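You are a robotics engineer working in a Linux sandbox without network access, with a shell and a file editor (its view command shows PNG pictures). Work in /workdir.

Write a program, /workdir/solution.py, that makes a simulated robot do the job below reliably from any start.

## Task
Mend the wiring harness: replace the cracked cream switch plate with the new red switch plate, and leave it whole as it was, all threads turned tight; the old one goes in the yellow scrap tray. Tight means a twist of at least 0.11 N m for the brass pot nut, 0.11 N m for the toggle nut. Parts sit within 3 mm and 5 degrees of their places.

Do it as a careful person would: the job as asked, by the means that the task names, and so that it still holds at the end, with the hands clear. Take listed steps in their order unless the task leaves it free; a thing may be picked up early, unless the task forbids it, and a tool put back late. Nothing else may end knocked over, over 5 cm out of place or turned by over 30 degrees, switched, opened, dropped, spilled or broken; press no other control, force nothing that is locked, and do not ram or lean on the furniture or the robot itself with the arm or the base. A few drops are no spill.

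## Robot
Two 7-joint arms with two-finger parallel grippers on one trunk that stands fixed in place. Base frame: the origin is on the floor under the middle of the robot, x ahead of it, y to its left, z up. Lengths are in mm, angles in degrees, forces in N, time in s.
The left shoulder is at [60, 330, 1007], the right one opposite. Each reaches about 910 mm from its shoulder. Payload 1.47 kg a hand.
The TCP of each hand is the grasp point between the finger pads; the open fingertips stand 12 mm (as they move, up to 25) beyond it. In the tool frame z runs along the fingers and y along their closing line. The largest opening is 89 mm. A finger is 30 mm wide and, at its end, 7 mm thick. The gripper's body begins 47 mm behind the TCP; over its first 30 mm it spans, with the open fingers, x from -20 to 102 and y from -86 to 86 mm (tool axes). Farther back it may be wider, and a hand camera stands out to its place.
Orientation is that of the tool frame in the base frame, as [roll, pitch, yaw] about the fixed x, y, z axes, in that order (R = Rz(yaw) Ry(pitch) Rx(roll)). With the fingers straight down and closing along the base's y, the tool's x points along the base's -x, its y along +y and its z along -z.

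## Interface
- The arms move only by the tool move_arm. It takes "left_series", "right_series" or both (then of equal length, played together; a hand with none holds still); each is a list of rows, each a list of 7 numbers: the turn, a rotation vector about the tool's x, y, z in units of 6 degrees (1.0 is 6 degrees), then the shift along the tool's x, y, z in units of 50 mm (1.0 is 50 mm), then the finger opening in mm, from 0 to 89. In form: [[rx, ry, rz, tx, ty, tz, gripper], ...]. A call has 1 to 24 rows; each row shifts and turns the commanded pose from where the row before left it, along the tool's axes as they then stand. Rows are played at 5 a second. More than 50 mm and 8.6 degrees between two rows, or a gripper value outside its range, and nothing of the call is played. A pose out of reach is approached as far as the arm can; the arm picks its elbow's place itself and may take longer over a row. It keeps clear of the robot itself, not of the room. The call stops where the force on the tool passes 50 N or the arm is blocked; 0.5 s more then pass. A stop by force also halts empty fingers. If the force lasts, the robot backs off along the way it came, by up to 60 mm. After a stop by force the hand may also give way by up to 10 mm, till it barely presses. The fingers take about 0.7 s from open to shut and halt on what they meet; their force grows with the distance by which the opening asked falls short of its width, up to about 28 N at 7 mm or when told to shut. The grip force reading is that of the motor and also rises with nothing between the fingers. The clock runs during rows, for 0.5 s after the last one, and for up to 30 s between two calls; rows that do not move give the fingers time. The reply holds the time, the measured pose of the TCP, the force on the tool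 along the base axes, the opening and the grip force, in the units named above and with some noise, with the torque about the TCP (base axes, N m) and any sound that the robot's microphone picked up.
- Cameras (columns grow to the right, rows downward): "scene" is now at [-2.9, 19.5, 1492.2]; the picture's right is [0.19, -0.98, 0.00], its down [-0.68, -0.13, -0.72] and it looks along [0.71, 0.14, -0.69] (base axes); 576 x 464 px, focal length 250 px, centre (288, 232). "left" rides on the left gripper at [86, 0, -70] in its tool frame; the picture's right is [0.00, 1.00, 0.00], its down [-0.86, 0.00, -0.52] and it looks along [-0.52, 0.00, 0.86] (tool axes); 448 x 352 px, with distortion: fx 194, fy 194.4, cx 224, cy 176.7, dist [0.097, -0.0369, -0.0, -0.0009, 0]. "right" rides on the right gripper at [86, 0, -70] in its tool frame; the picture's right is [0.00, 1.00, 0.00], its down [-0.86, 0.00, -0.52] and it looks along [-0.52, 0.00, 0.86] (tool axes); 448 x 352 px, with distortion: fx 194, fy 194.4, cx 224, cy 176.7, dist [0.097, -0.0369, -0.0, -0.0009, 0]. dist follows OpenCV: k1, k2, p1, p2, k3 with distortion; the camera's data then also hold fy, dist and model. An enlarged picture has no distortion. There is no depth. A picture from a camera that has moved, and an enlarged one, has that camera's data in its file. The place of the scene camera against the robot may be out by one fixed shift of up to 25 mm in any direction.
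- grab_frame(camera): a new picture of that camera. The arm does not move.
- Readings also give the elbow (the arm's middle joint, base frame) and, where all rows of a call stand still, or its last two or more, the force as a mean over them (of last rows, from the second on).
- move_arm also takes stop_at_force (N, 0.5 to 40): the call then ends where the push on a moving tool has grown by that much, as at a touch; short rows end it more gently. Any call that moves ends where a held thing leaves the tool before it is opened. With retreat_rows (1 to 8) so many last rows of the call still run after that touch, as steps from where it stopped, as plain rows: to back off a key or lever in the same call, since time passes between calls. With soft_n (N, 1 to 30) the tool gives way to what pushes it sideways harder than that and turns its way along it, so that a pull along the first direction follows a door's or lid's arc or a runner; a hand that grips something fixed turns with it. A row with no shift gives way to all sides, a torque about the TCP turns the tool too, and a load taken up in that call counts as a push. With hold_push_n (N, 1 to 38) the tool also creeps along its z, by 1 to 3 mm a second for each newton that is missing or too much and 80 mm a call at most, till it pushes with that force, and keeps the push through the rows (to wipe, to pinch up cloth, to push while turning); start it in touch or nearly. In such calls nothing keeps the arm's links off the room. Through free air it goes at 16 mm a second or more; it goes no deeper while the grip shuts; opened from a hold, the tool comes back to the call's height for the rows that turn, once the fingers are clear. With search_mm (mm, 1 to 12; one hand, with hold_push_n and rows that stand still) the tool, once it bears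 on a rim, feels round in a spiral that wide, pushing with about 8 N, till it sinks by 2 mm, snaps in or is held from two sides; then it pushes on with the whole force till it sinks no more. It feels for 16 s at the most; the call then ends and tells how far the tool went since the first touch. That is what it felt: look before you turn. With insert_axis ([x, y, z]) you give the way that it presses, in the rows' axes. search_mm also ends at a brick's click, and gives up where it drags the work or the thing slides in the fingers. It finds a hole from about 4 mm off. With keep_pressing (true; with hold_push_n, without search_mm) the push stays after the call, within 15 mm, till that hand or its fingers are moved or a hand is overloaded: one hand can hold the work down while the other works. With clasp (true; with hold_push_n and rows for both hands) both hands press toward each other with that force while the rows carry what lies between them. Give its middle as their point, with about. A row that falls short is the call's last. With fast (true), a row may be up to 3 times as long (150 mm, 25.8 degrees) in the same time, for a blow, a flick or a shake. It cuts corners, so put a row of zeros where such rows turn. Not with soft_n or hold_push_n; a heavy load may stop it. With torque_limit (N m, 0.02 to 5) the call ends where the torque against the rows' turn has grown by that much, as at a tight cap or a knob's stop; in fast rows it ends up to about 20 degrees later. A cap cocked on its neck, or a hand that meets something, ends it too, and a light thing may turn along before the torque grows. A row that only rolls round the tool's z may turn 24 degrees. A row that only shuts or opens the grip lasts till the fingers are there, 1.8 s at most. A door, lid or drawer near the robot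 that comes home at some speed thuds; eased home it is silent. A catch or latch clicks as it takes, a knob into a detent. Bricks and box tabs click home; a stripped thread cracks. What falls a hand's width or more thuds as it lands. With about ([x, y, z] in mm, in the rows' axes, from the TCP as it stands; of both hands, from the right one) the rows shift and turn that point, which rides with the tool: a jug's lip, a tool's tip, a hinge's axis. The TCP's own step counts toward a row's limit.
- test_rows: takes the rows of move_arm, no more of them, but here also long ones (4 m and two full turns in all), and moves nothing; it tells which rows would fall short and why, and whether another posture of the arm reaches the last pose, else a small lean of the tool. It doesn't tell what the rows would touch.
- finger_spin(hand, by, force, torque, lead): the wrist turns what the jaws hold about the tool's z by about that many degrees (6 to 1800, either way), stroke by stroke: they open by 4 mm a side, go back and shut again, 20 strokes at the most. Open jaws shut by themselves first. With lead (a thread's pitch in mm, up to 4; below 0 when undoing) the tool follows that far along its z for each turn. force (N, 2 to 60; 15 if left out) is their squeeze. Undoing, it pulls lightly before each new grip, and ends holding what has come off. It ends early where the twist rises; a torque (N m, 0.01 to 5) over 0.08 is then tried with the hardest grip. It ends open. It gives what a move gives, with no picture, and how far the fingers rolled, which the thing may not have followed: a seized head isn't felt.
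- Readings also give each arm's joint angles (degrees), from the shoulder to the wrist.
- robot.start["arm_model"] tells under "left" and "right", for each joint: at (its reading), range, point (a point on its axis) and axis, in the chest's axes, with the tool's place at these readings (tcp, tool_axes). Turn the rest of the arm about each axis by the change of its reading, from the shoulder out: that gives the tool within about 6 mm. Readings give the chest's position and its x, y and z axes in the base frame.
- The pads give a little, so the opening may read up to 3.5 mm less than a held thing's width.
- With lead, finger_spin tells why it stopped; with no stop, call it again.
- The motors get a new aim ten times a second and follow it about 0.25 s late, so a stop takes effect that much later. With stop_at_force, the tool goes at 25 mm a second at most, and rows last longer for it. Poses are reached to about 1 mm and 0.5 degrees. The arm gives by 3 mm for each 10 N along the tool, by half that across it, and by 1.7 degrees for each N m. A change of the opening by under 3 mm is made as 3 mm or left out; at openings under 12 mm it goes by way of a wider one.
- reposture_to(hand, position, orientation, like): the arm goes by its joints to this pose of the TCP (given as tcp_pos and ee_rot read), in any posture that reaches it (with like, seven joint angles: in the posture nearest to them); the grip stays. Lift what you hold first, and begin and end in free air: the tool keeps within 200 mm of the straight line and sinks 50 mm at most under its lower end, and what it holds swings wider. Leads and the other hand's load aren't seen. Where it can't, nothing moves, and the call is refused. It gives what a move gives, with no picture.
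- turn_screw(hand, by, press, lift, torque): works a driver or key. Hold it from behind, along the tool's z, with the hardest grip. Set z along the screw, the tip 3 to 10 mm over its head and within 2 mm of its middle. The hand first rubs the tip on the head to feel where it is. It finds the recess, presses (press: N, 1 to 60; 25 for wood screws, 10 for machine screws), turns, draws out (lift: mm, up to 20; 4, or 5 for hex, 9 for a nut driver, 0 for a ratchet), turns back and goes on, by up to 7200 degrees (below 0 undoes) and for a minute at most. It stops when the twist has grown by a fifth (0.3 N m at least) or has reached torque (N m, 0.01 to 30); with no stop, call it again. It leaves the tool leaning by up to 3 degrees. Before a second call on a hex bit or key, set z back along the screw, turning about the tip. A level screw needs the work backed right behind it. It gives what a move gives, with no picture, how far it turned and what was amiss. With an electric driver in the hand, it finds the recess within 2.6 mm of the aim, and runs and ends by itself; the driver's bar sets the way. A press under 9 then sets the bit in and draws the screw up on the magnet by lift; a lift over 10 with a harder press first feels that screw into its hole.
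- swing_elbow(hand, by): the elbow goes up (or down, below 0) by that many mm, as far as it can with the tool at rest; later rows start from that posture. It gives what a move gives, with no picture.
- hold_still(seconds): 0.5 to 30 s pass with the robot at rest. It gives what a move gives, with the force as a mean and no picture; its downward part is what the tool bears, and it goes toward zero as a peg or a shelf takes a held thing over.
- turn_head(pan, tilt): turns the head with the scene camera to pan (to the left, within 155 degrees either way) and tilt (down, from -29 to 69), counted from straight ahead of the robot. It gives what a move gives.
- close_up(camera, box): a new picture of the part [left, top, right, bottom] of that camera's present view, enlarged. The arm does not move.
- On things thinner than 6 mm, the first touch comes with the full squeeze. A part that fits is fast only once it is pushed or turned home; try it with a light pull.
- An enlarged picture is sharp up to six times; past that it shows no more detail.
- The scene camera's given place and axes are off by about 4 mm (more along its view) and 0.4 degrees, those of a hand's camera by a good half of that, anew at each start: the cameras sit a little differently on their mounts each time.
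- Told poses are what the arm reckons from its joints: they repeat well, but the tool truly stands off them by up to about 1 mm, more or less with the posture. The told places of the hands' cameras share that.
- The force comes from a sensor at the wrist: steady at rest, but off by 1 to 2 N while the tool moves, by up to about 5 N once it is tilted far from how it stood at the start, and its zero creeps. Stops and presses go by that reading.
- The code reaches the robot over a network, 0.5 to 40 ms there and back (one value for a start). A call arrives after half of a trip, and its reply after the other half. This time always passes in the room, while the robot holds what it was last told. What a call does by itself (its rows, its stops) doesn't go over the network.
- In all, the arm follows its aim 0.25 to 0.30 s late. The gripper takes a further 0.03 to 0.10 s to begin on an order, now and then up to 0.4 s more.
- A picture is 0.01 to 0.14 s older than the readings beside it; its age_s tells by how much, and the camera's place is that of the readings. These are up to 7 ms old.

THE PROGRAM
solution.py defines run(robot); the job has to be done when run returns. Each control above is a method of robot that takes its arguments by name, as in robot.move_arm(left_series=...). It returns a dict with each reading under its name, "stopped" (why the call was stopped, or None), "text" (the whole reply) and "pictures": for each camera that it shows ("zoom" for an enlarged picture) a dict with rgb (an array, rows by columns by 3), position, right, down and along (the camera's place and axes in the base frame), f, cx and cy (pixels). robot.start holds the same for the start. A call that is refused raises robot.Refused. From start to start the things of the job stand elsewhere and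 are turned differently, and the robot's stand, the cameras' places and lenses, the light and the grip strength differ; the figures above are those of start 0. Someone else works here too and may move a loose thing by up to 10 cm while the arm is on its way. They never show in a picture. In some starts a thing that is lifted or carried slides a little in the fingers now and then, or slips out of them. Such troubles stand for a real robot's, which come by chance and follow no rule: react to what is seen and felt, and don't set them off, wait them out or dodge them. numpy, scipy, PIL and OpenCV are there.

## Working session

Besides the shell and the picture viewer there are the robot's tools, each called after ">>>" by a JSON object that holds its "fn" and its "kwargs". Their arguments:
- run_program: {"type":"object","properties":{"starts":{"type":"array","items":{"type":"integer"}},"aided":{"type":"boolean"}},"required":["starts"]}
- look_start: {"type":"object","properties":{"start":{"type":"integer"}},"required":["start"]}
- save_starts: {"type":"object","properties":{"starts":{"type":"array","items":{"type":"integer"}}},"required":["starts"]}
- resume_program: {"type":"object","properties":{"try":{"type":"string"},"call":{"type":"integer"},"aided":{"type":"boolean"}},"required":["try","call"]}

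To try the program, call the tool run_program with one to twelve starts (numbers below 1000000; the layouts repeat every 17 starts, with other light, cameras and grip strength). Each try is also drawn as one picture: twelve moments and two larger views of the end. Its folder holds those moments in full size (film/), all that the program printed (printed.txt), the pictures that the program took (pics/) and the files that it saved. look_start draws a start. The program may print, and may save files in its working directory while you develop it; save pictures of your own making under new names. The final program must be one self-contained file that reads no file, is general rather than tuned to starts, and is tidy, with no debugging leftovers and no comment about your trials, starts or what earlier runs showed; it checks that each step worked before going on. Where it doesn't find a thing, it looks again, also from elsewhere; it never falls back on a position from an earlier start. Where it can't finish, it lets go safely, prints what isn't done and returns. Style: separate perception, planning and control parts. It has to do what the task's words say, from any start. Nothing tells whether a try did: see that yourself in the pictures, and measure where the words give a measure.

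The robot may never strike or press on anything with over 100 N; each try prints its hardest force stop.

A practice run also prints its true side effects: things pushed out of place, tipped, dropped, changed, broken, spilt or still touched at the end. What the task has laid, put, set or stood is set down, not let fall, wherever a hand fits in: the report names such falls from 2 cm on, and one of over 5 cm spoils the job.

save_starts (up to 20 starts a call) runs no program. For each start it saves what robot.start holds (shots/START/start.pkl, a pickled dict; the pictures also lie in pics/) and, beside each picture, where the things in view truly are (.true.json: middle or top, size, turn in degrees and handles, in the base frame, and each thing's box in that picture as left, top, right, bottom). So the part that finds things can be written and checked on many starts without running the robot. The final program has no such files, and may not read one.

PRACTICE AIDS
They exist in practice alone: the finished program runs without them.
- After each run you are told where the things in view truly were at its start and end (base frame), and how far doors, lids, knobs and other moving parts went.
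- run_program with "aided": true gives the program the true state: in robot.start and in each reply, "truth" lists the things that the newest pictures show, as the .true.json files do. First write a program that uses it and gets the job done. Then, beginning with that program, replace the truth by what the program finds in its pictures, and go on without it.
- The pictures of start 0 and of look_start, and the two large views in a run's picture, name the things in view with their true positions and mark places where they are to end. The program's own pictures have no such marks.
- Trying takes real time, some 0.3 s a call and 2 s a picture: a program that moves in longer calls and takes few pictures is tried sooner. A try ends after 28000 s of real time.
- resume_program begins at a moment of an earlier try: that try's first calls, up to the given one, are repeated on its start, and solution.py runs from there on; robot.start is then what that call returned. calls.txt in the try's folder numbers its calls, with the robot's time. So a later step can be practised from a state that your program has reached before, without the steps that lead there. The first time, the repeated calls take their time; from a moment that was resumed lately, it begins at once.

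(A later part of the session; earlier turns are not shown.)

```bash
cd /workdir && cat dev/build.sh dev/hook.py dev/hook2.py dev/lib.py dev/vm.py dev/pm.py; ls runs | tail -12
```

```text
#!/bin/bash
# usage: dev/build.sh [extra...]   dev build with logging;  dev/build.sh final  = clean build
cd /workdir
if [ "$1" = final ]; then cat src/*.py > solution.py; else cat src/*.py dev/hook.py dev/hook2.py "$@" > solution.py; fi
python3 -m py_compile solution.py

import builtins,time,pickle,os
np.set_printoptions(precision=2,suppress=True,linewidth=200)
_log=open('log.txt','w')
def log(*a): builtins.print(*a,file=_log,flush=True)
def short(r,names=('knob','nut','washer','switch plate','holder','tray','rest','peg')):
    return ' '.join('%s%s/%d/%d'%(t['name'].split()[-2][:3]+t['name'].split()[-1][:3],[int(v) for v in t['centre']],t.get('yaw',0),t.get('tilt',0)) for t in r.get('truth',[]) if any(n in t['name'] for n in names) and 'centre' in t).replace(', ',',')
class Spy:
    def __init__(s,robot):
        s._r=robot;s.start=robot.start;s.Refused=robot.Refused;s.n=0;s.seen=set();s.last=robot.start;s.truth=robot.start.get('truth');s.side='right';s.k=0
    def __getattr__(s,name):
        f=getattr(s._r,name)
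        def call(**kw):
            r=f(**kw);s.n+=1
            if 'truth' in r:s.truth=r['truth']
            if 'clock' in r:
                s.last=r
                h=kw.get('hand') or ('left' if 'left_series' in kw else 'right')
                o={k:v for k,v in kw.items() if 'series' not in k and k not in('hand','position','orientation','like','insert_axis')}
                n=len(kw.get(h+'_series',[]))
                log('%d %s%s %s t%.0f'%(s.n,h[0],n or ' '+name,o or '',r['clock']),r[h+'_tcp_pos'],r[h+'_ee_rot'],'j7',r[h+'_joint angles'][6],'F',r[h+'_force'],'Tz',r[h+'_wrist_torque'][2],'op',r[h+'_opening'],r[h+'_finger_force'])
                for ln in r['text'].split('\n'):
                    if not ln.startswith(('clock','left_','right_','chest','head pan','left joints','right joints')): log('     >>',ln[:150].replace('the force on the tool changed by as much as was asked','touch').split('; the commanded')[0])
            for c,p in r.get('pictures',{}).items():
                s.k+=1
                h=kw.get('camera','scene')
                L=s.last
                pickle.dump(dict(p,camera=h,truth=r.get('truth'),call=s.n,**({'tcp':L[h+'_tcp_pos'],'rpy':L[h+'_ee_rot'],'op':L[h+'_opening']} if h!='scene' else {})),open('p%04d.pkl'%s.n,'wb'))
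                log('%d pic %s'%(s.n,h))
            now=set(short(r).split())
            if now-s.seen: log('     TRUTH',' '.join(sorted(now-s.seen)))
            s.seen=now|{x for x in s.seen if x[:6] not in {y[:6] for y in now}} if now else s.seen
            return r
        return call
def thing(robot,name): return [t for t in robot.truth if t['name']==name]
def snap(a,P,width):
    d=a.axes.T@(np.array(P)-a.pos)-[86,0,-70];z=d@[-.515,0,.857]
    u,v=224+194*d[1]/z,176.7+194*(d@[-.857,0,-.515])/z
    w=min(448,max(75,width*194/z));h=w*352/448
    u=min(max(u,w/2),448-w/2);v=min(max(v,h/2),352-h/2)
    return a.robot.close_up(camera=a.side,box=[u-w/2,v-h/2,u+w/2,v+h/2])
def guarded(f):
    def run(robot):
        import traceback
        try: return f(Spy(robot))
        except Exception as e:
            log(traceback.format_exc()); builtins.print('EXC',repr(e)[:200],traceback.extract_tb(e.__traceback__)[1].lineno)
    return run

# ---- dev instrumentation ----
def _wrap_vision():
    g=globals();depth=[0]
    def inst(name):
        f=g[name]
        def w(view,*a,**k):
            depth[0]+=1
            try: m=f(view,*a,**k)
            finally: depth[0]-=1
            if depth[0]==0:
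                p=m.pose;tv=turn_vector(p.axes@yawed(-p.yaw)) if name!='held_pose' else turn_vector(downward(0)@p.axes)
                log('  SEE',sys._getframe(1).f_code.co_name,name,p.pos,'yaw %.1f'%p.yaw,tv,'q%.2f'%m.quality)
                sh=a[0]+a[1] if name=='find_oblong' else a[0]
                P=view.tool.carrying(p) if name=='held_pose' else p
                if not hasattr(view,'im'): view.im=np.ascontiguousarray(view.rgb[...,::-1].astype(np.uint8))
                _,px,_=view.edge_lines(sh,P,5)
                for q,s in zip(px,view.shows(px)):
                    if np.abs(q).max()<2000: cv2.circle(view.im,(int(q[0]*16),int(q[1]*16)),8,(0,255,0) if s else (255,0,255),-1,cv2.LINE_AA,4)
                view.txt=getattr(view,'txt',0)+1
                cv2.putText(view.im,'%d %s q%.2f'%(SPY[0].n,sys._getframe(1).f_code.co_name,m.quality),(3,14*view.txt),0,0.45,(0,255,255),1)
                cv2.imwrite('v%04d.jpg'%SPY[0].n,view.im)
                pickle.dump(dict(eye=(view.eye.pos,view.eye.axes),tool=(view.tool.pos,view.tool.axes) if hasattr(view,'tool') else None,free=np.packbits(view.free)),open('e%04d.pkl'%SPY[0].n,'wb'))
            return m
        g[name]=w
    for n in ('search','find_oblong','held_pose'): inst(n)
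import sys
SPY=[None]
_wrap_vision()
_print=print
def print(*a):
    log('PRINT',SPY[0].n,*a);_print(SPY[0].n,*a)
_attempt=Job.attempt
def attempt(self,name,step,args):
    log('STEP',SPY[0].n,name);return _attempt(self,name,step,args)
Job.attempt=attempt
_run=run
@guarded
def run(robot):
    SPY[0]=robot
    _run(robot);_print('clock',robot.last['clock'])
import pickle,glob,sys,json,time
for _f in sorted(glob.glob('/workdir/src/[012]*.py')): exec(open(_f).read())
np.set_printoptions(precision=2,suppress=True,linewidth=200)
def load(f):
    p=pickle.load(open(f,'rb'));v=View(p);v.p=p
    if 'tcp' in p: v.tool=Pose(np.array(p['tcp'],float),Rotation.from_euler('xyz',p['rpy'],degrees=True).as_matrix())
    return v
def draw(v,items,sc=2,text=''):
    im=cv2.resize(v.rgb[...,::-1].astype(np.uint8),None,fx=sc,fy=sc,interpolation=cv2.INTER_CUBIC)
    for shape,pose in items:
        _,px,_=v.edge_lines(shape,pose,5/sc+2)
        for p,s in zip(px,v.shows(px)): cv2.circle(im,tuple(int(x) for x in np.clip(((p+.5)*sc-.5)*16,-1e5,1e5)),12,(0,255,0) if s else (255,0,255),-1,cv2.LINE_AA,4)
    cv2.putText(im,text,(3,14),0,0.45,(0,255,255),1)
    return im
def sheet(ims,cols,out='/tmp/m.png'):
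    h=max(i.shape[0] for i in ims);w=max(i.shape[1] for i in ims);M=np.zeros(((len(ims)+cols-1)//cols*h,cols*w,3),np.uint8)
    for k,i in enumerate(ims): M[k//cols*h:k//cols*h+i.shape[0],k%cols*w:k%cols*w+i.shape[1]]=i
    cv2.imwrite(out,M)
HS={0:(590,-10),3:(590,-10),1:(440,-10),2:(540,-110),5:(540,-110),8:(540,-110),4:(490,-60),6:(640,-60),7:(490,-110),16:(490,-110),9:(640,-10),10:(540,-60),11:(590,-60),12:(540,-10),13:(440,-110),14:(590,-160),15:(490,40)}
def calib(vs,sh,H):
    ms=[fit(v,sh,best_of(scan(v,sh,[H],8,1)).pose,[3,3,3,.3,.3,1]).pose for v in vs]
    H0=Pose(np.mean([m.pos for m in ms],axis=0),ms[0].axes)
    H0=Pose(H0.pos,yawed(H0.yaw))
    s0=np.mean([v.tool.local(m.pos)-v.tool.local(H0.pos) for v,m in zip(vs,ms)],axis=0)*[1,1,0]
    def split(c): return H0.nudged([*c[:3],0,0,c[3]]),Pose(s0).nudged([c[4],c[5],0,*c[6:]])
    def poses(c):
        h,s=split(c);return [v.tool.carrying(s).carrying(h.seen_from(v.tool)) for v in vs]
    c=align(vs,sh,poses,[3,3,3,1,3,3,.3,.3,.2],4)
    return split(c)
def corrected(v,shift):
    v.eye=v.tool.carrying(v.eye.seen_from(v.tool).seen_from(shift));return v
import re,os
def loadc(d,n):
    v=load('%s/p%04d.pkl'%(d,n));e=pickle.load(open('%s/e%04d.pkl'%(d,n),'rb'))
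    v.eye=Pose(*e['eye'])
    if e['tool']: v.tool=Pose(*e['tool'])
    v.free=np.unpackbits(e['free'])[:v.free.size].reshape(v.free.shape)
    v.n=n;v.d=d
    return v
def sees(d,who):
    out=[];n=None
    for ln in open(d+'/log.txt'):
        m=re.match(r'(\d+) pic',ln)
        if m: n=int(m[1])
        m=re.match(r'  SEE (\w+) (\w+) \[([^\]]*)\] yaw (\S+) \[([^\]]*)\] q(\S+)',ln)
        if m and m[1]==who: out.append((n,np.array(m[3].split(),float),float(m[4]),float(m[6])))
    return out
def truth_near(v,p,r=12):
    c=[t for t in v.p['truth'] or [] if 'centre' in t and np.linalg.norm(np.array(t['centre'][:2])-p[:2])<r and any(k in t['name'] for k in('knob','nut','washer'))]
    return c
def fitc(v,c,r,z):
    x=np.array([c[0],c[1],r])
    for w in (5,4,2.5,2,2):
        a=np.linspace(0,2*np.pi,120,endpoint=False)
        f=lambda x:v.project(np.c_[x[0]+x[2]*np.cos(a),x[1]+x[2]*np.sin(a),np.full(120,z)])
        px=f(x);t=unit(np.roll(px,-1,0)-np.roll(px,1,0));nm=t[:,::-1]*[1,-1]
        o=v.nearest_edges(px,nm,w);ok=np.isfinite(o)
        J=np.stack([((f(x+0.01*e)-px)*nm).sum(1)/.01 for e in np.eye(3)],1)
        s=np.zeros(3)
        for _ in range(5):
            W=1/(1+((o[ok]-J[ok]@s)/(0.4*w))**2)
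            s=np.linalg.lstsq(J[ok]*W[:,None],o[ok]*W,rcond=None)[0]
        x=x+s
    return x
import sys,cv2,numpy as np
out=sys.argv[1];cols=int(sys.argv[2]);sc=float(sys.argv[3]);fs=sys.argv[4:]
ims=[cv2.resize(cv2.imread(f),None,fx=sc,fy=sc,interpolation=cv2.INTER_CUBIC if sc>1 else cv2.INTER_AREA) for f in fs]
h=max(i.shape[0] for i in ims);w=max(i.shape[1] for i in ims)
M=np.zeros(((len(ims)+cols-1)//cols*h,cols*w,3),np.uint8)
for k,i in enumerate(ims): M[k//cols*h:k//cols*h+i.shape[0],k%cols*w:k%cols*w+i.shape[1]]=i
cv2.imwrite(out,M)
import sys,cv2,numpy as np,pickle
out=sys.argv[1];cols=int(sys.argv[2]);sc=float(sys.argv[3]);fs=sys.argv[4:]
ims=[]
for f in fs:
    im=pickle.load(open(f,'rb'))['rgb'][...,::-1].copy(); im=cv2.resize(im,None,fx=sc,fy=sc,interpolation=cv2.INTER_CUBIC if sc>1 else cv2.INTER_AREA)
    cv2.putText(im,f.split('/')[-1][:-4],(3,14),0,0.45,(0,255,0),1);ims.append(im)
h=max(i.shape[0] for i in ims);w=max(i.shape[1] for i in ims)
rows=(len(ims)+cols-1)//cols
M=np.zeros((rows*h,cols*w,3),np.uint8)
for k,i in enumerate(ims): M[k//cols*h:k//cols*h+i.shape[0],k%cols*w:k%cols*w+i.shape[1]]=i
cv2.imwrite(out,M)
023_start12
023_start4
023_start6
023_start9
024_start12
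024_start17
024_start18
024_start19
024_start20
024_start4
024_start6
024_start9
```

```bash
cd /workdir && cut -c1-210 runs/024_start18/log.txt | sed -n '/^STEP 3[0-9] /,$p' | head -90; grep -n STEP runs/024_start18/log.txt
```

```text
STEP 34 take off a knob
35 r3  t53 [448.9, -320.3, 991.2] [-180.0, 0.0, 89.9] j7 -84.8 F [-0.1, 0.0, -1.0] Tz -0.01 op 28.1 0.1
36 r2  t54 [449.5, -320.1, 1007.7] [-180.0, 0.0, 89.9] j7 -84.8 F [-0.2, 0.2, -0.9] Tz -0.01 op 28.1 0.0
37 r9  t56 [438.8, -19.6, 1007.3] [-179.9, 0.0, 89.9] j7 -50.3 F [0.0, -0.3, -0.7] Tz -0.02 op 28.1 0.1
38 pic right
     TRUTH potnut[440,-10,951]/-90/0
  SEE sight_post search [439.72 -10.41 944.64] yaw 90.0 [ 0.  0. -0.] q0.81
39 r2  t57 [438.7, -10.1, 1007.3] [-179.9, 0.0, 89.9] j7 -49.3 F [0.0, -0.2, -0.8] Tz 0.0 op 28.1 0.0
40 r reposture_to  t58 [439.9, -9.9, 1007.3] [-179.9, 0.0, 89.9] j7 -49.4 F [-0.2, 0.0, -0.9] Tz 0.0 op 28.1 0.1
41 r7 {'stop_at_force': 4.0} t60 [439.5, -10.7, 981.9] [-179.9, 0.0, 89.9] j7 -49.3 F [-0.3, 0.0, -0.7] Tz -0.01 op 28.1 0.0
42 r1  t61 [439.9, -10.8, 982.8] [-179.9, 0.0, 89.9] j7 -49.3 F [1.6, -0.1, -0.6] Tz -0.02 op 18.8 27.9
43 r2  t62 [439.8, -10.5, 988.3] [-179.8, 0.0, 89.9] j7 -49.4 F [0.4, -0.3, -1.4] Tz -0.01 op 18.8 28.2
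     >> heard: pop
     TRUTH domkno[440,-10,970]/-90/0
44 r6 {'stop_at_force': 8.0} t64 [439.4, -10.5, 1000.4] [-179.9, 0.0, 89.9] j7 -49.4 F [-0.4, 0.4, -1.3] Tz -0.02 op 18.8 27.8
     TRUTH domkno[440,-10,973]/-90/4
45 r2 {'stop_at_force': 8.0} t65 [439.3, -10.6, 1007.7] [-179.8, 0.0, 89.9] j7 -49.4 F [-0.2, 0.1, -1.3] Tz -0.01 op 18.8 27.6
     TRUTH domkno[440,-10,980]/-90/4
46 r9  t67 [500.5, -321.3, 1007.7] [-179.9, 0.1, 89.9] j7 -87.6 F [0.2, 0.1, -1.0] Tz -0.01 op 18.8 27.8
     TRUTH domkno[501,-321,980]/-90/4
47 r12 {'stop_at_force': 5.0} t70 [500.7, -320.8, 951.7] [-179.9, 0.0, 89.9] j7 -87.9 F [0.1, 0.3, -1.1] Tz -0.01 op 18.8 27.8
     TRUTH domkno[501,-320,924]/-90/4
48 r7 {'stop_at_force': 3.0} t72 [500.9, -320.7, 937.2] [-179.9, 0.0, 89.9] j7 -88.0 F [-0.3, 0.0, -0.5] Tz -0.01 op 18.8 27.6
     >> stopped in row 7 (right hand): touch
     TRUTH domkno[501,-320,910]/-90/4
PRINT 48 take off a knob: the bench is not bare there
49 r3  t73 [500.6, -320.6, 967.1] [-179.9, 0.0, 89.9] j7 -87.8 F [-0.2, 0.1, -1.2] Tz -0.01 op 18.8 27.9
     TRUTH domkno[501,-320,939]/-90/4
50 r3  t74 [500.5, -320.9, 1007.8] [-179.9, 0.0, 89.9] j7 -87.6 F [-0.3, -0.1, -1.0] Tz -0.01 op 18.8 27.8
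     TRUTH domkno[501,-321,980]/-90/4
51 r4  t76 [449.4, -401.3, 1007.5] [-179.9, 0.0, 89.9] j7 -96.1 F [-0.3, 0.2, -1.1] Tz -0.01 op 18.8 28.2
     TRUTH domkno[449,-401,980]/-90/4
52 r12 {'stop_at_force': 5.0} t78 [449.5, -401.6, 952.6] [-179.9, 0.0, 89.9] j7 -96.6 F [-0.2, -0.3, -0.8] Tz -0.01 op 18.8 28.0
     TRUTH domkno[450,-401,925]/-90/4
53 r7 {'stop_at_force': 3.0} t80 [449.7, -401.7, 937.2] [-179.9, 0.0, 89.9] j7 -96.8 F [0.0, -0.2, -0.4] Tz -0.01 op 18.8 28.0
     >> stopped in row 7 (right hand): touch
     TRUTH domkno[450,-401,910]/-90/4
PRINT 53 take off a knob: the bench is not bare there
54 r3  t82 [449.2, -401.8, 967.1] [-179.9, 0.1, 89.9] j7 -96.4 F [-0.1, 0.3, -1.2] Tz -0.01 op 18.8 28.3
     TRUTH domkno[449,-401,939]/-90/4
55 r3  t83 [449.2, -401.7, 1007.9] [-179.9, 0.0, 89.9] j7 -96.2 F [0.0, 0.0, -1.0] Tz -0.01 op 18.8 27.5
     TRUTH domkno[449,-401,980]/-90/4
56 r6  t85 [593.6, -321.8, 1008.1] [-179.9, 0.0, 89.9] j7 -90.7 F [0.2, 0.2, -0.9] Tz 0.0 op 18.8 27.3
     TRUTH domkno[594,-321,980]/-90/3
57 r12 {'stop_at_force': 5.0} t89 [593.5, -321.2, 952.5] [-179.9, 0.0, 89.9] j7 -90.9 F [0.1, 0.0, -0.9] Tz 0.0 op 18.8 28.1
     TRUTH domkno[593,-321,925]/-90/3
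58 r7 {'stop_at_force': 3.0} t91 [594.0, -321.4, 937.1] [-179.9, 0.0, 89.9] j7 -91.1 F [-0.1, -0.4, -0.2] Tz -0.01 op 18.8 28.3
     >> stopped in row 7 (right hand): touch
     TRUTH domkno[594,-321,909]/-90/3
PRINT 58 take off a knob: the bench is not bare there
59 r3  t92 [593.5, -321.0, 967.0] [-179.9, 0.0, 89.9] j7 -90.7 F [-0.2, -0.5, -1.3] Tz 0.0 op 18.8 28.1
     TRUTH domkno[593,-321,939]/-90/3
60 r3  t93 [593.5, -321.2, 1007.5] [-179.9, 0.0, 89.9] j7 -90.5 F [-0.3, -0.3, -0.9] Tz -0.01 op 18.8 28.3
     TRUTH domkno[593,-321,980]/-90/3
61 r6  t95 [413.5, -285.1, 1007.1] [-179.8, 0.0, 89.9] j7 -80.4 F [0.1, 0.0, -0.9] Tz -0.01 op 18.8 28.7
     TRUTH domkno[413,-285,979]/-90/3
62 r12 {'stop_at_force': 5.0} t98 [413.8, -285.1, 952.7] [-179.9, 0.0, 89.9] j7 -80.5 F [-0.2, -0.2, -0.9] Tz 0.0 op 18.8 27.6
     TRUTH domkno[414,-285,925]/-90/3
63 r7 {'stop_at_force': 3.0} t100 [413.5, -285.1, 937.2] [-179.9, 0.0, 89.9] j7 -80.5 F [-0.4, 0.1, -0.6] Tz 0.0 op 18.8 27.4
     >> stopped in row 7 (right hand): touch
     TRUTH domkno[414,-285,909]/-90/3
PRINT 63 take off a knob: the bench is not bare there
64 r3  t101 [412.9, -285.2, 967.0] [-179.9, 0.0, 89.9] j7 -80.5 F [0.0, -0.1, -0.7] Tz 0.0 op 18.8 28.3
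     TRUTH domkno[413,-285,939]/-90/3
65 r3  t102 [413.8, -285.2, 1007.5] [-179.9, 0.0, 89.9] j7 -80.4 F [-0.2, 0.3, -0.8] Tz -0.02 op 18.8 28.2
     TRUTH domkno[414,-285,980]/-90/3
66 r6  t104 [545.9, -404.9, 1007.2] [-179.9, 0.0, 89.9] j7 -99.3 F [-0.1, 0.1, -1.0] Tz -0.01 op 18.8 27.7
     TRUTH domkno[546,-404,980]/-90/3
67 r12 {'stop_at_force': 5.0} t107 [545.9, -404.3, 951.8] [-179.9, 0.0, 89.9] j7 -99.8 F [-0.2, 0.0, -0.7] Tz -0.01 op 18.8 28.2
     TRUTH domkno[546,-404,924]/-90/3
68 r7 {'stop_at_force': 3.0} t109 [545.7, -404.6, 937.2] [-179.9, 0.0, 89.9] j7 -100.1 F [-0.2, -0.2, -0.6] Tz 0.0 op 18.8 27.8
     >> stopped in row 7 (right hand): touch
     TRUTH domkno[546,-404,909]/-90/3
PRINT 68 take off a knob: the bench is not bare there
STEP 68 withdraw
69 r3  t110 [545.2, -404.5, 967.3] [-179.9, 0.0, 89.9] j7 -99.6 F [0.1, 0.2, -1.4] Tz 0.0 op 18.8 28.0
     TRUTH domkno[545,-404,940]/-90/3
70 r3  t111 [545.1, -405.5, 1007.3] [-179.9, 0.0, 89.9] j7 -99.4 F [0.2, 0.0, -1.0] Tz 0.0 op 18.8 28.0
     TRUTH domkno[545,-405,980]/-90/3
71 r8  t113 [679.7, -197.5, 1007.4] [-179.8, 0.0, 89.9] j7 -79.8 F [0.1, 0.0, -1.1] Tz -0.01 op 18.8 27.5
     TRUTH domkno[680,-197,980]/-90/3
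72 r12 {'stop_at_force': 5.0} t116 [680.5, -197.7, 951.9] [-179.9, 0.0, 89.9] j7 -79.9 F [-0.2, 0.2, -1.3] Tz -0.01 op 18.8 27.4
     TRUTH domkno[681,-197,924]/-90/3
73 r7 {'stop_at_force': 3.0} t118 [680.9, -197.8, 937.2] [-179.9, 0.0, 89.9] j7 -80.0 F [-0.1, -0.1, -0.4] Tz 0.0 op 18.8 27.7
     >> stopped in row 7 (right hand): touch
     TRUTH domkno[681,-197,909]/-90/3
74 r10 {'stop_at_force': 3.0} t119 [680.9, -197.8, 937.2] [-179.9, 0.0, 89.9] j7 -79.9 F [-0.2, -0.1, -0.4] Tz -0.01 op 18.8 27.3
     >> stopped in row 3 (right hand): touch
75 r1  t120 [680.8, -197.8, 937.1] [-179.9, 0.0, 89.9] j7 -79.9 F [-0.2, 0.1, -0.8] Tz -0.01 op 27.6 0.1
     TRUTH domkno[681,-198,909]/-89/0
4:STEP 2 find the things
27:STEP 16 take off a knob
58:STEP 34 take off a knob
132:STEP 68 withdraw
```

```bash
cd /workdir && cut -c1-200 runs/024_start19/log.txt | sed -n '/^STEP [0-9]* fit the new/,$p' | head -130
```

```text
STEP 316 fit the new plate
317 r12  t516 [650.7, -106.0, 1017.8] [179.9, -0.1, 83.7] j7 -54.5 F [0.1, 0.3, 0.5] Tz 0.0 op 88.5 0.1
318 r reposture_to  t517 [650.7, -107.1, 1017.7] [179.9, -0.1, 83.6] j7 -54.5 F [0.2, 0.2, 0.6] Tz 0.0 op 88.5 0.0
319 pic right
  SEE find_plate find_oblong [ 648.04 -106.79  916.3 ] yaw 83.2 [-0.45  0.07 -0.  ] q0.95
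320 r24  t523 [648.2, -106.4, 1007.8] [179.8, -0.5, -96.7] j7 117.5 F [-0.3, 0.5, 0.4] Tz -0.01 op 48.4 0.0
321 r10 {'stop_at_force': 5.0} t525 [647.9, -107.6, 959.6] [179.8, -0.4, -96.6] j7 118.1 F [-0.1, 0.4, 0.4] Tz -0.01 op 48.4 0.1
322 r2  t526 [648.3, -107.4, 959.4] [179.8, -0.4, -96.6] j7 118.1 F [-0.3, 0.5, 0.6] Tz 0.0 op 48.4 0.1
323 pic right
  SEE pick_plate search [ 648.09 -106.96  917.21] yaw 83.1 [-0.3   0.05 -0.  ] q0.92
324 r2  t527 [648.3, -107.4, 959.5] [179.8, -0.4, -96.6] j7 118.1 F [0.0, 0.5, 0.4] Tz 0.0 op 48.4 0.0
325 r reposture_to  t528 [648.0, -107.5, 958.2] [179.8, -0.4, -96.6] j7 118.1 F [-0.4, 0.2, 0.4] Tz 0.01 op 48.4 0.1
326 r6 {'stop_at_force': 3.0} t530 [648.3, -106.5, 943.7] [179.8, -0.4, -96.6] j7 118.2 F [0.0, 0.4, 0.1] Tz -0.01 op 48.4 0.1
327 r9 {'stop_at_force': 2.0} t532 [648.1, -106.9, 934.7] [179.8, -0.4, -96.6] j7 118.2 F [0.1, 0.4, 0.4] Tz 0.0 op 48.4 0.0
328 r1  t533 [648.1, -106.9, 934.5] [179.8, -0.4, -97.1] j7 118.7 F [0.2, 0.3, 0.5] Tz 0.0 op 38.1 28.8
329 r6 {'stop_at_force': 8.0} t535 [647.8, -107.1, 946.8] [179.8, -0.4, -97.1] j7 118.6 F [0.3, 0.2, 0.4] Tz -0.01 op 38.1 27.4
     TRUTH swipla[648,-107,928]/-97/0
330 r1 {'stop_at_force': 8.0} t536 [647.8, -107.1, 946.4] [179.8, -0.4, -97.1] j7 118.6 F [0.1, 0.2, 0.2] Tz -0.01 op 38.1 27.8
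331 r6 {'stop_at_force': 8.0} t538 [647.6, -107.1, 958.2] [179.8, -0.4, -97.1] j7 118.6 F [0.0, 0.2, 0.3] Tz -0.01 op 38.1 28.2
     TRUTH swipla[648,-107,940]/-97/0
332 r12 {'stop_at_force': 8.0} t541 [647.9, -106.7, 1017.2] [179.8, -0.4, -97.1] j7 118.4 F [0.2, 0.6, 0.6] Tz 0.01 op 38.1 27.5
     TRUTH swipla[648,-106,999]/-97/0
333 r5  t542 [501.3, -111.3, 1016.8] [179.6, -0.2, -90.0] j7 116.6 F [0.2, 0.2, 0.4] Tz 0.0 op 38.1 27.7
     TRUTH swipla[501,-111,998]/-90/0
334 pic right
  SEE look held_pose [-0.96 -0.7  17.55] yaw 179.8 [-0.92 -0.11  0.17] q0.87
  SEE fit_new_plate search [ 539.49 -111.25  944.57] yaw 90.0 [ 0.  0. -0.] q0.77
335 r2  t544 [539.1, -111.7, 1016.6] [179.1, -0.2, -89.9] j7 114.7 F [-0.1, 0.2, -0.1] Tz 0.0 op 38.1 27.5
     TRUTH swipla[539,-111,998]/-90/1
336 r reposture_to  t544 [539.1, -111.7, 1017.1] [179.2, -0.2, -89.9] j7 114.7 F [-0.2, 0.2, 0.1] Tz 0.0 op 38.1 27.8
     TRUTH swipla[539,-111,999]/-90/1
337 r14 {'stop_at_force': 3.0} t548 [538.3, -112.1, 975.4] [179.1, -0.2, -90.0] j7 114.8 F [-0.1, 0.5, 0.1] Tz 0.0 op 38.1 27.7
     TRUTH swipla[538,-112,957]/-90/1
338 r16 {'stop_at_force': 2.0} t549 [538.4, -112.0, 973.6] [179.1, -0.2, -90.0] j7 114.8 F [0.1, 0.7, 0.6] Tz 0.01 op 38.1 27.6
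     >> stopped in row 4 (right hand): touch
     TRUTH swipla[538,-112,955]/-90/1
339 r3 {'hold_push_n': 4.0, 'search_mm': 3.0} t554 [539.7, -110.9, 965.0] [-179.9, 0.9, -90.1] j7 114.4 F [-0.1, -0.1, 1.7] Tz -0.02 op 38.1 27.9
     >> the right tool went since the first touch: [1.0, 0.8, -8.4]
     >> stopped in row 3 (right hand): it sank and bears again, or is held from two sides
     TRUTH swipla[540,-110,947]/-90/1
340 r reposture_to  t555 [539.8, -110.7, 966.0] [179.1, -0.1, -90.1] j7 114.9 F [0.0, 0.4, 0.7] Tz 0.0 op 38.1 28.4
     TRUTH swipla[539,-110,947]/-90/1
PRINT 340 fit the new plate: the new plate does not go onto its post
341 r3  t556 [539.3, -111.3, 995.5] [179.1, -0.1, -90.1] j7 114.9 F [0.0, 0.0, -0.1] Tz 0.0 op 38.1 27.4
     TRUTH swipla[539,-110,977]/-90/1
342 r2  t557 [539.4, -111.0, 1007.2] [179.1, -0.1, -90.1] j7 114.9 F [0.2, 0.4, 0.4] Tz 0.01 op 38.1 27.4
     TRUTH swipla[539,-110,989]/-90/1
343 r2  t558 [500.6, -112.2, 1017.2] [179.2, -0.1, -90.1] j7 116.4 F [0.1, 0.5, 0.3] Tz 0.0 op 38.1 27.9
     TRUTH swipla[500,-112,999]/-90/1
344 pic right
  SEE look held_pose [-0.89 -0.64 17.51] yaw 179.9 [-2.17 -0.39  0.15] q0.85
  SEE fit_new_plate search [ 539.36 -111.08  944.49] yaw 90.0 [ 0.  0. -0.] q0.80
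345 r2  t560 [539.6, -111.8, 1017.8] [177.8, -0.2, -90.2] j7 114.6 F [0.1, 0.3, 0.3] Tz 0.01 op 38.1 28.1
     TRUTH swipla[539,-111,999]/-90/2
346 r reposture_to  t560 [539.1, -111.9, 1017.3] [177.8, -0.2, -90.2] j7 114.6 F [0.3, -0.1, 0.3] Tz 0.01 op 38.1 27.7
     TRUTH swipla[538,-111,999]/-90/2
347 r14 {'stop_at_force': 3.0} t564 [539.2, -112.2, 974.6] [177.8, -0.2, -90.2] j7 114.6 F [0.1, 0.5, 0.1] Tz -0.01 op 38.1 28.1
     TRUTH swipla[538,-112,956]/-90/2
348 r16 {'stop_at_force': 2.0} t565 [539.5, -112.0, 973.4] [177.8, -0.2, -90.1] j7 114.6 F [-0.1, 0.7, 0.7] Tz 0.02 op 38.1 28.2
     >> stopped in row 5 (right hand): touch
     TRUTH swipla[539,-111,955]/-90/2
349 r3 {'hold_push_n': 4.0, 'search_mm': 3.0} t568 [540.2, -111.4, 965.6] [178.5, -0.1, -90.1] j7 114.6 F [0.2, 0.9, 1.2] Tz 0.01 op 38.1 27.4
     >> the right tool went since the first touch: [0.5, 0.1, -7.5]
     >> stopped in row 3 (right hand): it sank and bears again, or is held from two sides
     TRUTH swipla[540,-111,947]/-90/1
350 r reposture_to  t569 [540.3, -111.4, 966.2] [177.9, -0.1, -90.1] j7 114.4 F [-0.4, 0.6, 0.6] Tz -0.01 op 38.1 27.5
     TRUTH swipla[540,-111,948]/-90/2
PRINT 350 fit the new plate: the new plate does not go onto its post
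351 r3  t570 [539.9, -111.7, 996.3] [177.9, -0.6, -90.1] j7 114.8 F [0.0, 0.6, 0.1] Tz 0.01 op 38.1 27.9
     TRUTH swipla[539,-111,978]/-90/2
352 r2  t571 [539.8, -111.7, 1007.2] [177.9, -0.6, -90.1] j7 114.8 F [0.0, 0.2, 0.3] Tz 0.0 op 38.1 28.3
     TRUTH swipla[539,-111,989]/-90/2
353 r3  t572 [501.0, -112.3, 1017.0] [177.9, -0.6, -90.1] j7 116.3 F [0.0, 0.3, 0.4] Tz 0.01 op 38.1 28.5
     TRUTH swipla[500,-112,999]/-90/2
354 pic right
  SEE look held_pose [-0.86 -0.48 17.45] yaw 179.8 [-3.63 -0.33  0.17] q0.86
  SEE fit_new_plate search [ 539.7  -110.91  944.54] yaw 90.0 [ 0.  0. -0.] q0.80
355 r2  t574 [540.4, -111.9, 1017.2] [176.3, -0.6, -90.0] j7 114.2 F [0.0, 0.6, -0.1] Tz 0.0 op 38.1 28.3
     TRUTH swipla[539,-112,999]/-90/4
356 r reposture_to  t575 [540.2, -112.0, 1017.4] [176.3, -0.6, -90.0] j7 114.2 F [0.1, 0.7, -0.1] Tz 0.0 op 38.1 28.1
357 r14 {'stop_at_force': 3.0} t578 [540.0, -112.1, 975.0] [176.3, -0.6, -89.9] j7 114.1 F [-0.1, 0.1, 0.3] Tz 0.0 op 38.1 27.4
     TRUTH swipla[539,-112,957]/-90/4
358 r16 {'stop_at_force': 2.0} t580 [540.2, -111.4, 972.5] [176.3, -0.5, -89.9] j7 114.2 F [0.0, 1.0, 0.0] Tz 0.0 op 38.1 28.1
     >> stopped in row 6 (right hand): touch
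     TRUTH swipla[539,-111,954]/-90/4
359 r3 {'hold_push_n': 4.0, 'search_mm': 3.0} t598 [540.4, -109.9, 965.9] [177.2, -0.8, -88.5] j7 113.5 F [-3.6, 1.5, 3.4] Tz -0.79 op 38.4 28.6
     >> the right tool went since the first touch: [-0.3, 1.5, -0.4]
     TRUTH swipla[539,-110,948]/-89/3
360 r reposture_to  t599 [540.6, -110.0, 966.4] [176.4, -0.5, -89.7] j7 114.0 F [0.2, 0.1, 1.4] Tz 0.3 op 38.1 27.6
     TRUTH swipla[539,-110,948]/-90/4
PRINT 360 fit the new plate: the new plate does not go onto its post
361 r3  t600 [540.5, -110.3, 996.1] [176.3, -0.4, -90.3] j7 114.5 F [-0.2, 0.3, 0.0] Tz 0.0 op 38.1 27.9
     TRUTH swipla[539,-110,978]/-91/4
362 r2  t601 [540.1, -110.4, 1007.2] [176.3, -0.4, -90.3] j7 114.5 F [-0.5, 0.0, 0.4] Tz 0.0 op 38.1 28.3
     TRUTH swipla[539,-111,989]/-91/4
363 r2  t602 [502.5, -111.7, 1018.1] [176.4, -0.3, -90.3] j7 116.0 F [0.0, 0.1, 0.2] Tz -0.01 op 38.1 27.9
     TRUTH swipla[501,-112,1000]/-91/4
364 pic right
     TRUTH swipla[501,-112,999]/-91/4
  SEE look held_pose [-0.42 -0.36 17.43] yaw -179.5 [-3.63  0.56 -0.49] q0.84
  SEE fit_new_plate search [ 539.2  -111.29  944.22] yaw 90.0 [0. 0. 0.] q0.80
365 r2  t604 [540.5, -111.8, 1016.8] [176.4, 0.5, -89.4] j7 113.0 F [0.2, 0.4, 0.4] Tz -0.01 op 38.1 28.0
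     TRUTH swipla[539,-112,998]/-90/4
366 r reposture_to  t604 [540.3, -111.7, 1017.1] [176.4, 0.5, -89.4] j7 113.0 F [0.0, 0.1, 0.2] Tz -0.01 op 38.1 27.6
     TRUTH swipla[539,-112,999]/-90/4
367 r15 {'stop_at_force': 3.0} t608 [540.2, -111.5, 975.1] [176.4, 0.5, -89.4] j7 112.9 F [-0.4, 0.2, 0.5] Tz 0.01 op 38.1 27.8
     TRUTH swipla[539,-111,957]/-90/4
368 r16 {'stop_at_force': 2.0} t611 [540.6, -110.9, 966.4] [176.4, 0.5, -89.5] j7 113.0 F [-0.6, 0.7, 0.8] Tz -0.03 op 38.1 28.4
     >> stopped in row 12 (right hand): touch
     TRUTH swipla[539,-111,948]/-90/4
369 r3 {'hold_push_n': 4.0, 'search_mm': 3.0} t623 [539.4, -112.9, 965.5] [178.1, 0.4, -87.9] j7 111.8 F [-0.4, 0.9, 1.0] Tz -0.04 op 38.4 27.7
     >> the right tool went since the first touch: [-1.3, -1.9, -0.6]
     >> stopped in row 3 (right hand): it sank and bears again, or is held from two sides
     TRUTH swipla[539,-111,948]/-89/3
370 r reposture_to  t624 [540.0, -112.6, 966.5] [176.5, 0.5, -89.2] j7 112.6 F [-0.8, 0.7, 2.2] Tz 0.22 op 38.1 28.0
     TRUTH swipla[539,-111,948]/-90/4
PRINT 370 fit the new plate: the new plate does not go onto its post
371 r3  t625 [539.7, -113.2, 996.7] [176.5, 0.5, -89.6] j7 113.0 F [-0.1, 0.8, 0.1] Tz 0.0 op 38.1 28.3
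     TRUTH harhol[538,-111,935]/-90/0 swipla[539,-111,978]/-90/4
372 r2  t626 [539.2, -113.2, 1007.5] [176.4, 0.5, -89.6] j7 113.1 F [-0.1, 0.6, -0.2] Tz 0.0 op 38.1 27.7
     TRUTH swipla[538,-111,989]/-90/4
373 r2  t627 [501.8, -111.7, 1017.3] [176.4, 0.5, -89.6] j7 114.7 F [-0.5, 0.6, 0.4] Tz -0.01 op 38.1 27.6
     TRUTH swipla[501,-110,999]/-90/4
374 pic right
  SEE look held_pose [-2.18 -0.34 17.03] yaw -179.4 [-3.16  0.15 -0.61] q0.86
  SEE fit_new_plate search [ 539.17 -111.56  944.64] yaw 90.4 [0. 0. 0.] q0.79
375 r2  t629 [539.7, -114.5, 1017.5] [176.9, 0.1, -89.2] j7 112.9 F [-0.5, 0.5, 0.3] Tz 0.01 op 38.1 28.4
     TRUTH swipla[539,-112,999]/-90/4
376 r reposture_to  t629 [539.6, -114.3, 1017.4] [176.9, 0.0, -89.1] j7 113.0 F [-0.3, 0.3, 0.4] Tz 0.02 op 38.1 28.2
     TRUTH swipla[538,-112,999]/-90/4
```

```bash
cd /workdir && for s in 17 6 12 4 20 9; do echo "=== $s"; cut -c1-175 runs/024_start$s/log.txt | sed -n '/^STEP [0-9]* fit the new/,/^STEP [0-9]* put back/p' | sed -n '/held_pose/,$p' | grep -v reposture | grep -E "SEE|stop_at|hold_push|>>|PRINT|TRUTH" | awk '/TRUTH/{t=$0; sub(/ *TRUTH/,"",t); printf "      %s\n", t; next}{print}' | sed 's/j7 [-0-9.]* //' | head -40; done
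```

```text
=== 17
  SEE look held_pose [-8.41  1.02 20.62] yaw -179.7 [  0.43 -29.15  -0.14] q0.92
  SEE fit_new_plate search [590.01  -9.95 944.24] yaw 89.9 [0. 0. 0.] q0.67
       swipla[591,-9,996]/-90/1
       swipla[591,-10,996]/-90/1
346 l13 {'stop_at_force': 3.0} t553 [591.3, -7.6, 979.9] [-179.7, -29.0, -89.9] F [-0.7, 0.7, 0.3] Tz 0.04 op 38.1 27.8
       swipla[591,-10,959]/-90/1
347 l16 {'stop_at_force': 2.0} t555 [591.8, -7.9, 977.1] [-179.8, -29.1, -89.9] F [-0.4, 0.8, 1.5] Tz 0.02 op 38.1 27.4
     >> stopped in row 6 (left hand): touch
       swipla[591,-10,956]/-90/1
348 l3 {'hold_push_n': 4.0, 'search_mm': 3.0} t560 [587.5, -6.6, 976.5] [-179.0, -29.3, -90.5] F [-0.1, 0.3, 1.9] Tz 0.04 op 38.1 28.0
     >> the left tool went since the first touch: [-4.0, 0.9, -0.3]
     >> stopped in row 3 (left hand): it sank and bears again, or is held from two sides
       swipla[587,-9,955]/-90/1
PRINT 349 fit the new plate: the new plate does not go onto its post
       swipla[587,-9,986]/-90/1
       swipla[552,-9,996]/-90/1
  SEE look held_pose [-8.    1.16 20.12] yaw -179.9 [  0.53 -29.35   0.05] q0.93
  SEE fit_new_plate search [590.14  -9.9  944.2 ] yaw 89.9 [0. 0. 0.] q0.67
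       swipla[591,-9,995]/-90/1
356 l13 {'stop_at_force': 3.0} t569 [591.7, -6.7, 979.7] [-179.6, -29.3, -90.3] F [-0.5, 0.8, 0.7] Tz 0.02 op 38.1 28.1
       swipla[591,-9,959]/-90/1
357 l16 {'stop_at_force': 2.0} t571 [591.6, -6.8, 976.6] [-179.6, -29.3, -90.2] F [-0.8, 0.5, 1.5] Tz 0.05 op 38.1 28.0
     >> stopped in row 6 (left hand): touch
       swipla[591,-9,955]/-90/1
358 l3 {'hold_push_n': 4.0, 'search_mm': 3.0} t576 [587.4, -6.1, 976.7] [-178.7, -29.5, -90.7] F [-0.1, 0.1, 2.0] Tz 0.03 op 38.1 27.5
     >> the left tool went since the first touch: [-4.1, 0.8, -0.1]
     >> stopped in row 3 (left hand): it sank and bears again, or is held from two sides
       swipla[587,-8,955]/-90/1
PRINT 359 fit the new plate: the new plate does not go onto its post
       swipla[587,-8,986]/-90/1
       swipla[587,-9,986]/-90/1
       swipla[553,-9,996]/-90/1
  SEE look held_pose [-8.72  1.1  21.11] yaw -179.8 [  0.46 -28.13  -0.08] q0.92
  SEE fit_new_plate search [590.25 -10.03 944.19] yaw 89.9 [ 0.  0. -0.] q0.66
       swipla[591,-10,995]/-90/1
       swipla[591,-9,996]/-90/1
366 l13 {'stop_at_force': 3.0} t585 [591.5, -8.0, 980.7] [-179.7, -28.3, -90.2] F [-0.7, 0.5, 0.7] Tz 0.04 op 38.1 27.5
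       swipla[591,-10,959]/-90/1
367 l16 {'stop_at_force': 2.0} t587 [591.7, -8.0, 977.3] [-179.7, -28.4, -90.3] F [-0.8, 0.8, 1.3] Tz 0.05 op 38.1 27.4
     >> stopped in row 7 (left hand): touch
=== 6
  SEE look held_pose [-11.9    0.34  19.93] yaw -179.9 [ -0.01 -42.25  -0.07] q0.95
  SEE fit_new_plate search [639.19 -59.79 944.26] yaw 90.0 [0. 0. 0.] q0.56
       swipla[639,-61,997]/-90/3
       swipla[640,-60,998]/-90/3
357 l13 {'stop_at_force': 3.0} t570 [639.5, -55.2, 980.2] [179.8, -42.2, -89.6] F [-0.2, -0.1, -0.6] Tz -0.02 op 38.1 27.6
       swipla[640,-60,960]/-90/3
358 l16 {'stop_at_force': 2.0} t572 [639.3, -55.0, 976.6] [179.8, -42.2, -89.7] F [-0.6, -0.1, -0.8] Tz -0.06 op 38.1 28.0
     >> stopped in row 7 (left hand): touch
       swipla[639,-61,957]/-90/3
359 l3 {'hold_push_n': 4.0, 'search_mm': 3.0} t584 [637.6, -53.5, 963.5] [-179.0, -43.0, -90.0] F [0.3, -1.4, -0.1] Tz -0.06 op 38.1 27.6
     >> the left tool went since the first touch: [-1.7, 1.5, -1.8]
     >> stopped in row 3 (left hand): it sank and bears again, or is held from two sides
       harhol[638,-60,935]/-90/0 swipla[638,-59,943]/-90/1
       swipla[638,-59,944]/-90/1
       swipla[638,-59,943]/-90/0
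  SEE find_plate find_oblong [638.04 -58.21 944.08] yaw 89.9 [-0.25 -0.07  0.  ] q0.96
=== 12
  SEE look held_pose [-1.11  0.45 20.28] yaw 179.9 [ -0.14 -18.01   0.09] q0.90
  SEE fit_new_plate search [540.75  -9.67 944.16] yaw 90.3 [ 0.  0. -0.] q0.82
       swipla[541,-10,996]/-90/2
       swipla[541,-9,996]/-90/2
348 l14 {'stop_at_force': 3.0} t547 [541.5, -4.3, 977.5] [179.8, -18.0, -89.7] F [0.8, 0.0, 0.3] Tz -0.05 op 38.0 27.5
       swipla[541,-9,956]/-90/2
349 l16 {'stop_at_force': 2.0} t548 [541.7, -4.2, 976.2] [179.7, -18.0, -89.7] F [0.5, 0.2, 1.1] Tz -0.04 op 38.0 28.1
     >> stopped in row 4 (left hand): touch
       swipla[541,-9,955]/-90/2
350 l3 {'hold_push_n': 4.0, 'search_mm': 3.0} t555 [541.2, -6.6, 964.5] [-179.9, -17.6, -89.7] F [0.8, -0.2, 1.4] Tz -0.05 op 38.0 27.6
     >> the left tool went since the first touch: [0.0, -2.2, -11.7]
     >> stopped in row 3 (left hand): it sank and bears again, or is held from two sides
       swipla[541,-11,943]/-90/0
       swipla[541,-11,944]/-90/0
       swipla[541,-11,943]/-90/0
  SEE find_plate find_oblong [540.8   -9.98 944.06] yaw 90.3 [-0.3  -0.05  0.  ] q0.93
=== 4
  SEE look held_pose [-1.33 -0.92 20.4 ] yaw 179.3 [0.35 1.79 0.7 ] q0.87
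  SEE fit_new_plate search [490.04 -60.11 944.08] yaw 90.0 [ 0.  0. -0.] q0.80
       swipla[490,-60,996]/-90/0
       swipla[490,-61,996]/-90/0
337 r14 {'stop_at_force': 3.0} t534 [489.7, -62.0, 978.1] [-179.8, 1.9, -90.8] F [0.2, 0.5, 0.1] Tz 0.01 op 38.4 26.0
       swipla[490,-61,957]/-90/0
338 r16 {'stop_at_force': 2.0} t535 [489.1, -61.6, 974.9] [-179.9, 2.0, -90.7] F [1.3, 0.9, -0.7] Tz 0.05 op 38.4 26.2
     >> stopped in row 6 (right hand): touch
       swipla[490,-61,954]/-90/0
339 r3 {'hold_push_n': 4.0, 'search_mm': 3.0} t554 [488.9, -61.5, 964.3] [-179.2, 1.7, -87.6] F [4.8, -1.4, 3.1] Tz -0.62 op 38.8 25.9
     >> the right tool went since the first touch: [-0.9, 0.1, -0.3]
       swipla[490,-61,943]/-89/2
       swipla[490,-60,944]/-90/1
       swipla[490,-60,943]/-90/0
  SEE find_plate find_oblong [489.3  -60.11 943.62] yaw 89.9 [ 0.15 -0.02 -0.  ] q0.96
=== 20
  SEE look held_pose [-9.06 -0.09 19.  ] yaw -179.9 [  0.37 -44.09   0.04] q0.93
  SEE fit_new_plate search [588.98 -10.34 944.49] yaw 90.1 [ 0.  0. -0.] q0.57
       swipla[589,-8,997]/-90/0
       swipla[589,-10,997]/-90/0
347 l14 {'stop_at_force': 3.0} t551 [588.9, -3.1, 977.6] [-179.6, -44.1, -89.9] F [-0.5, 0.5, -0.3] Tz 0.06 op 38.0 27.5
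       swipla[589,-9,957]/-90/0
348 l16 {'stop_at_force': 2.0} t552 [589.5, -3.3, 975.8] [-179.5, -44.2, -89.9] F [-0.3, 0.7, 0.6] Tz 0.05 op 38.0 27.7
     >> stopped in row 5 (left hand): touch
       swipla[589,-9,955]/-90/0
349 l3 {'hold_push_n': 4.0, 'search_mm': 3.0} t556 [590.0, -4.0, 963.7] [-179.4, -44.0, -90.2] F [-0.3, 0.5, 0.9] Tz 0.05 op 38.0 27.6
     >> the left tool went since the first touch: [0.4, -0.9, -11.9]
     >> stopped in row 3 (left hand): it sank and bears again, or is held from two sides
       swipla[590,-10,943]/-90/0
  SEE find_plate find_oblong [589.42  -9.13 944.44] yaw 90.2 [-0.4  0.  -0. ] q0.93
=== 9
  SEE look held_pose [-10.84  -0.31  18.79] yaw 0.3 [-68.64  -0.61 166.33] q0.94
  SEE fit_new_plate search [639.6   -9.88 943.95] yaw 90.1 [ 0.  0. -0.] q0.55
       swipla[639,-22,1011]/-90/29
  SEE view_holder find_oblong [639.82 -11.32 943.94] yaw 90.2 [0. 0. 0.] q0.99
       swipla[603,-11,996]/-89/15
  SEE look held_pose [-10.2   -0.37  20.14] yaw -0.3 [  46.3     1.14 -173.46] q0.92
  SEE fit_new_plate search [639.69  -9.83 943.99] yaw 90.2 [0. 0. 0.] q0.49
PRINT 360 fit the new plate: the holder is not seen beside the new plate
       swipla[602,-12,996]/-90/1
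  SEE look held_pose [-10.66  -0.36  20.63] yaw -0.2 [  44.67    1.14 -173.97] q0.90
  SEE fit_new_plate search [640.18 -10.09 943.89] yaw 90.2 [ 0.  0. -0.] q0.53
       swipla[638,-22,1011]/-89/29
  SEE view_holder find_oblong [640.   -11.41 943.94] yaw 90.2 [ 0.  0. -0.] q0.99
       swipla[603,-12,995]/-90/1
  SEE look held_pose [-11.15  -0.43  21.22] yaw -0.3 [  42.75    0.97 -174.46] q0.91
  SEE fit_new_plate search [639.75 -10.18 943.93] yaw 90.1 [ 0.  0. -0.] q0.51
PRINT 366 fit the new plate: the holder is not seen beside the new plate
       swipla[603,-12,995]/-90/2
  SEE look held_pose [-10.8   -0.37  20.82] yaw -0.4 [  43.4     1.11 -174.13] q0.91
  SEE fit_new_plate search [639.76 -10.16 943.97] yaw 90.1 [0. 0. 0.] q0.53
       swipla[638,-22,1011]/-89/29
  SEE view_holder find_oblong [639.85 -11.21 943.94] yaw 90.2 [ 0.  0. -0.] q0.99
       swipla[602,-11,995]/-90/1
  SEE look held_pose [-10.55  -0.33  20.58] yaw -0.4 [  43.72    1.17 -174.06] q0.89
  SEE fit_new_plate search [639.86 -10.53 943.97] yaw 90.1 [ 0.  0. -0.] q0.55
PRINT 372 fit the new plate: the holder is not seen beside the new plate
  SEE look held_pose [-12.07  -0.27  21.91] yaw -0.5 [  39.71    1.29 -174.9 ] q0.90
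  SEE fit_new_plate search [639.93 -10.57 943.99] yaw 90.1 [ 0.  0. -0.] q0.55
       swipla[639,-22,1011]/-89/29
  SEE view_holder find_oblong [639.94 -11.19 943.94] yaw 90.2 [ 0.  0. -0.] q0.99
       swipla[602,-11,996]/-90/3
  SEE look held_pose [-10.42  -0.28  20.53] yaw -0.5 [  44.14    1.61 -173.82] q0.92
  SEE fit_new_plate search [640.07 -10.35 943.93] yaw 90.1 [ 0.  0. -0.] q0.62
       swipla[641,-10,996]/-90/1
380 r13 {'stop_at_force': 3.0} t604 [641.5, -10.9, 980.4] [-178.9, -28.6, 89.3] F [-0.2, -0.2, 0.1] Tz -0.01 op 38.0 27.2
       swipla[641,-10,959]/-90/1
381 r16 {'stop_at_force': 2.0} t605 [641.6, -10.7, 976.8] [-178.8, -28.6, 89.3] F [-0.5, -0.5, 0.5] Tz -0.01 op 38.0 26.8
     >> stopped in row 6 (right hand): touch
       swipla[641,-10,955]/-90/1
382 r3 {'hold_push_n': 4.0, 'search_mm': 3.0} t612 [639.9, -10.0, 964.7] [-178.9, -28.3, 89.3] F [-0.2, -0.5, 0.7] Tz 0.02 op 38.0 27.0
```

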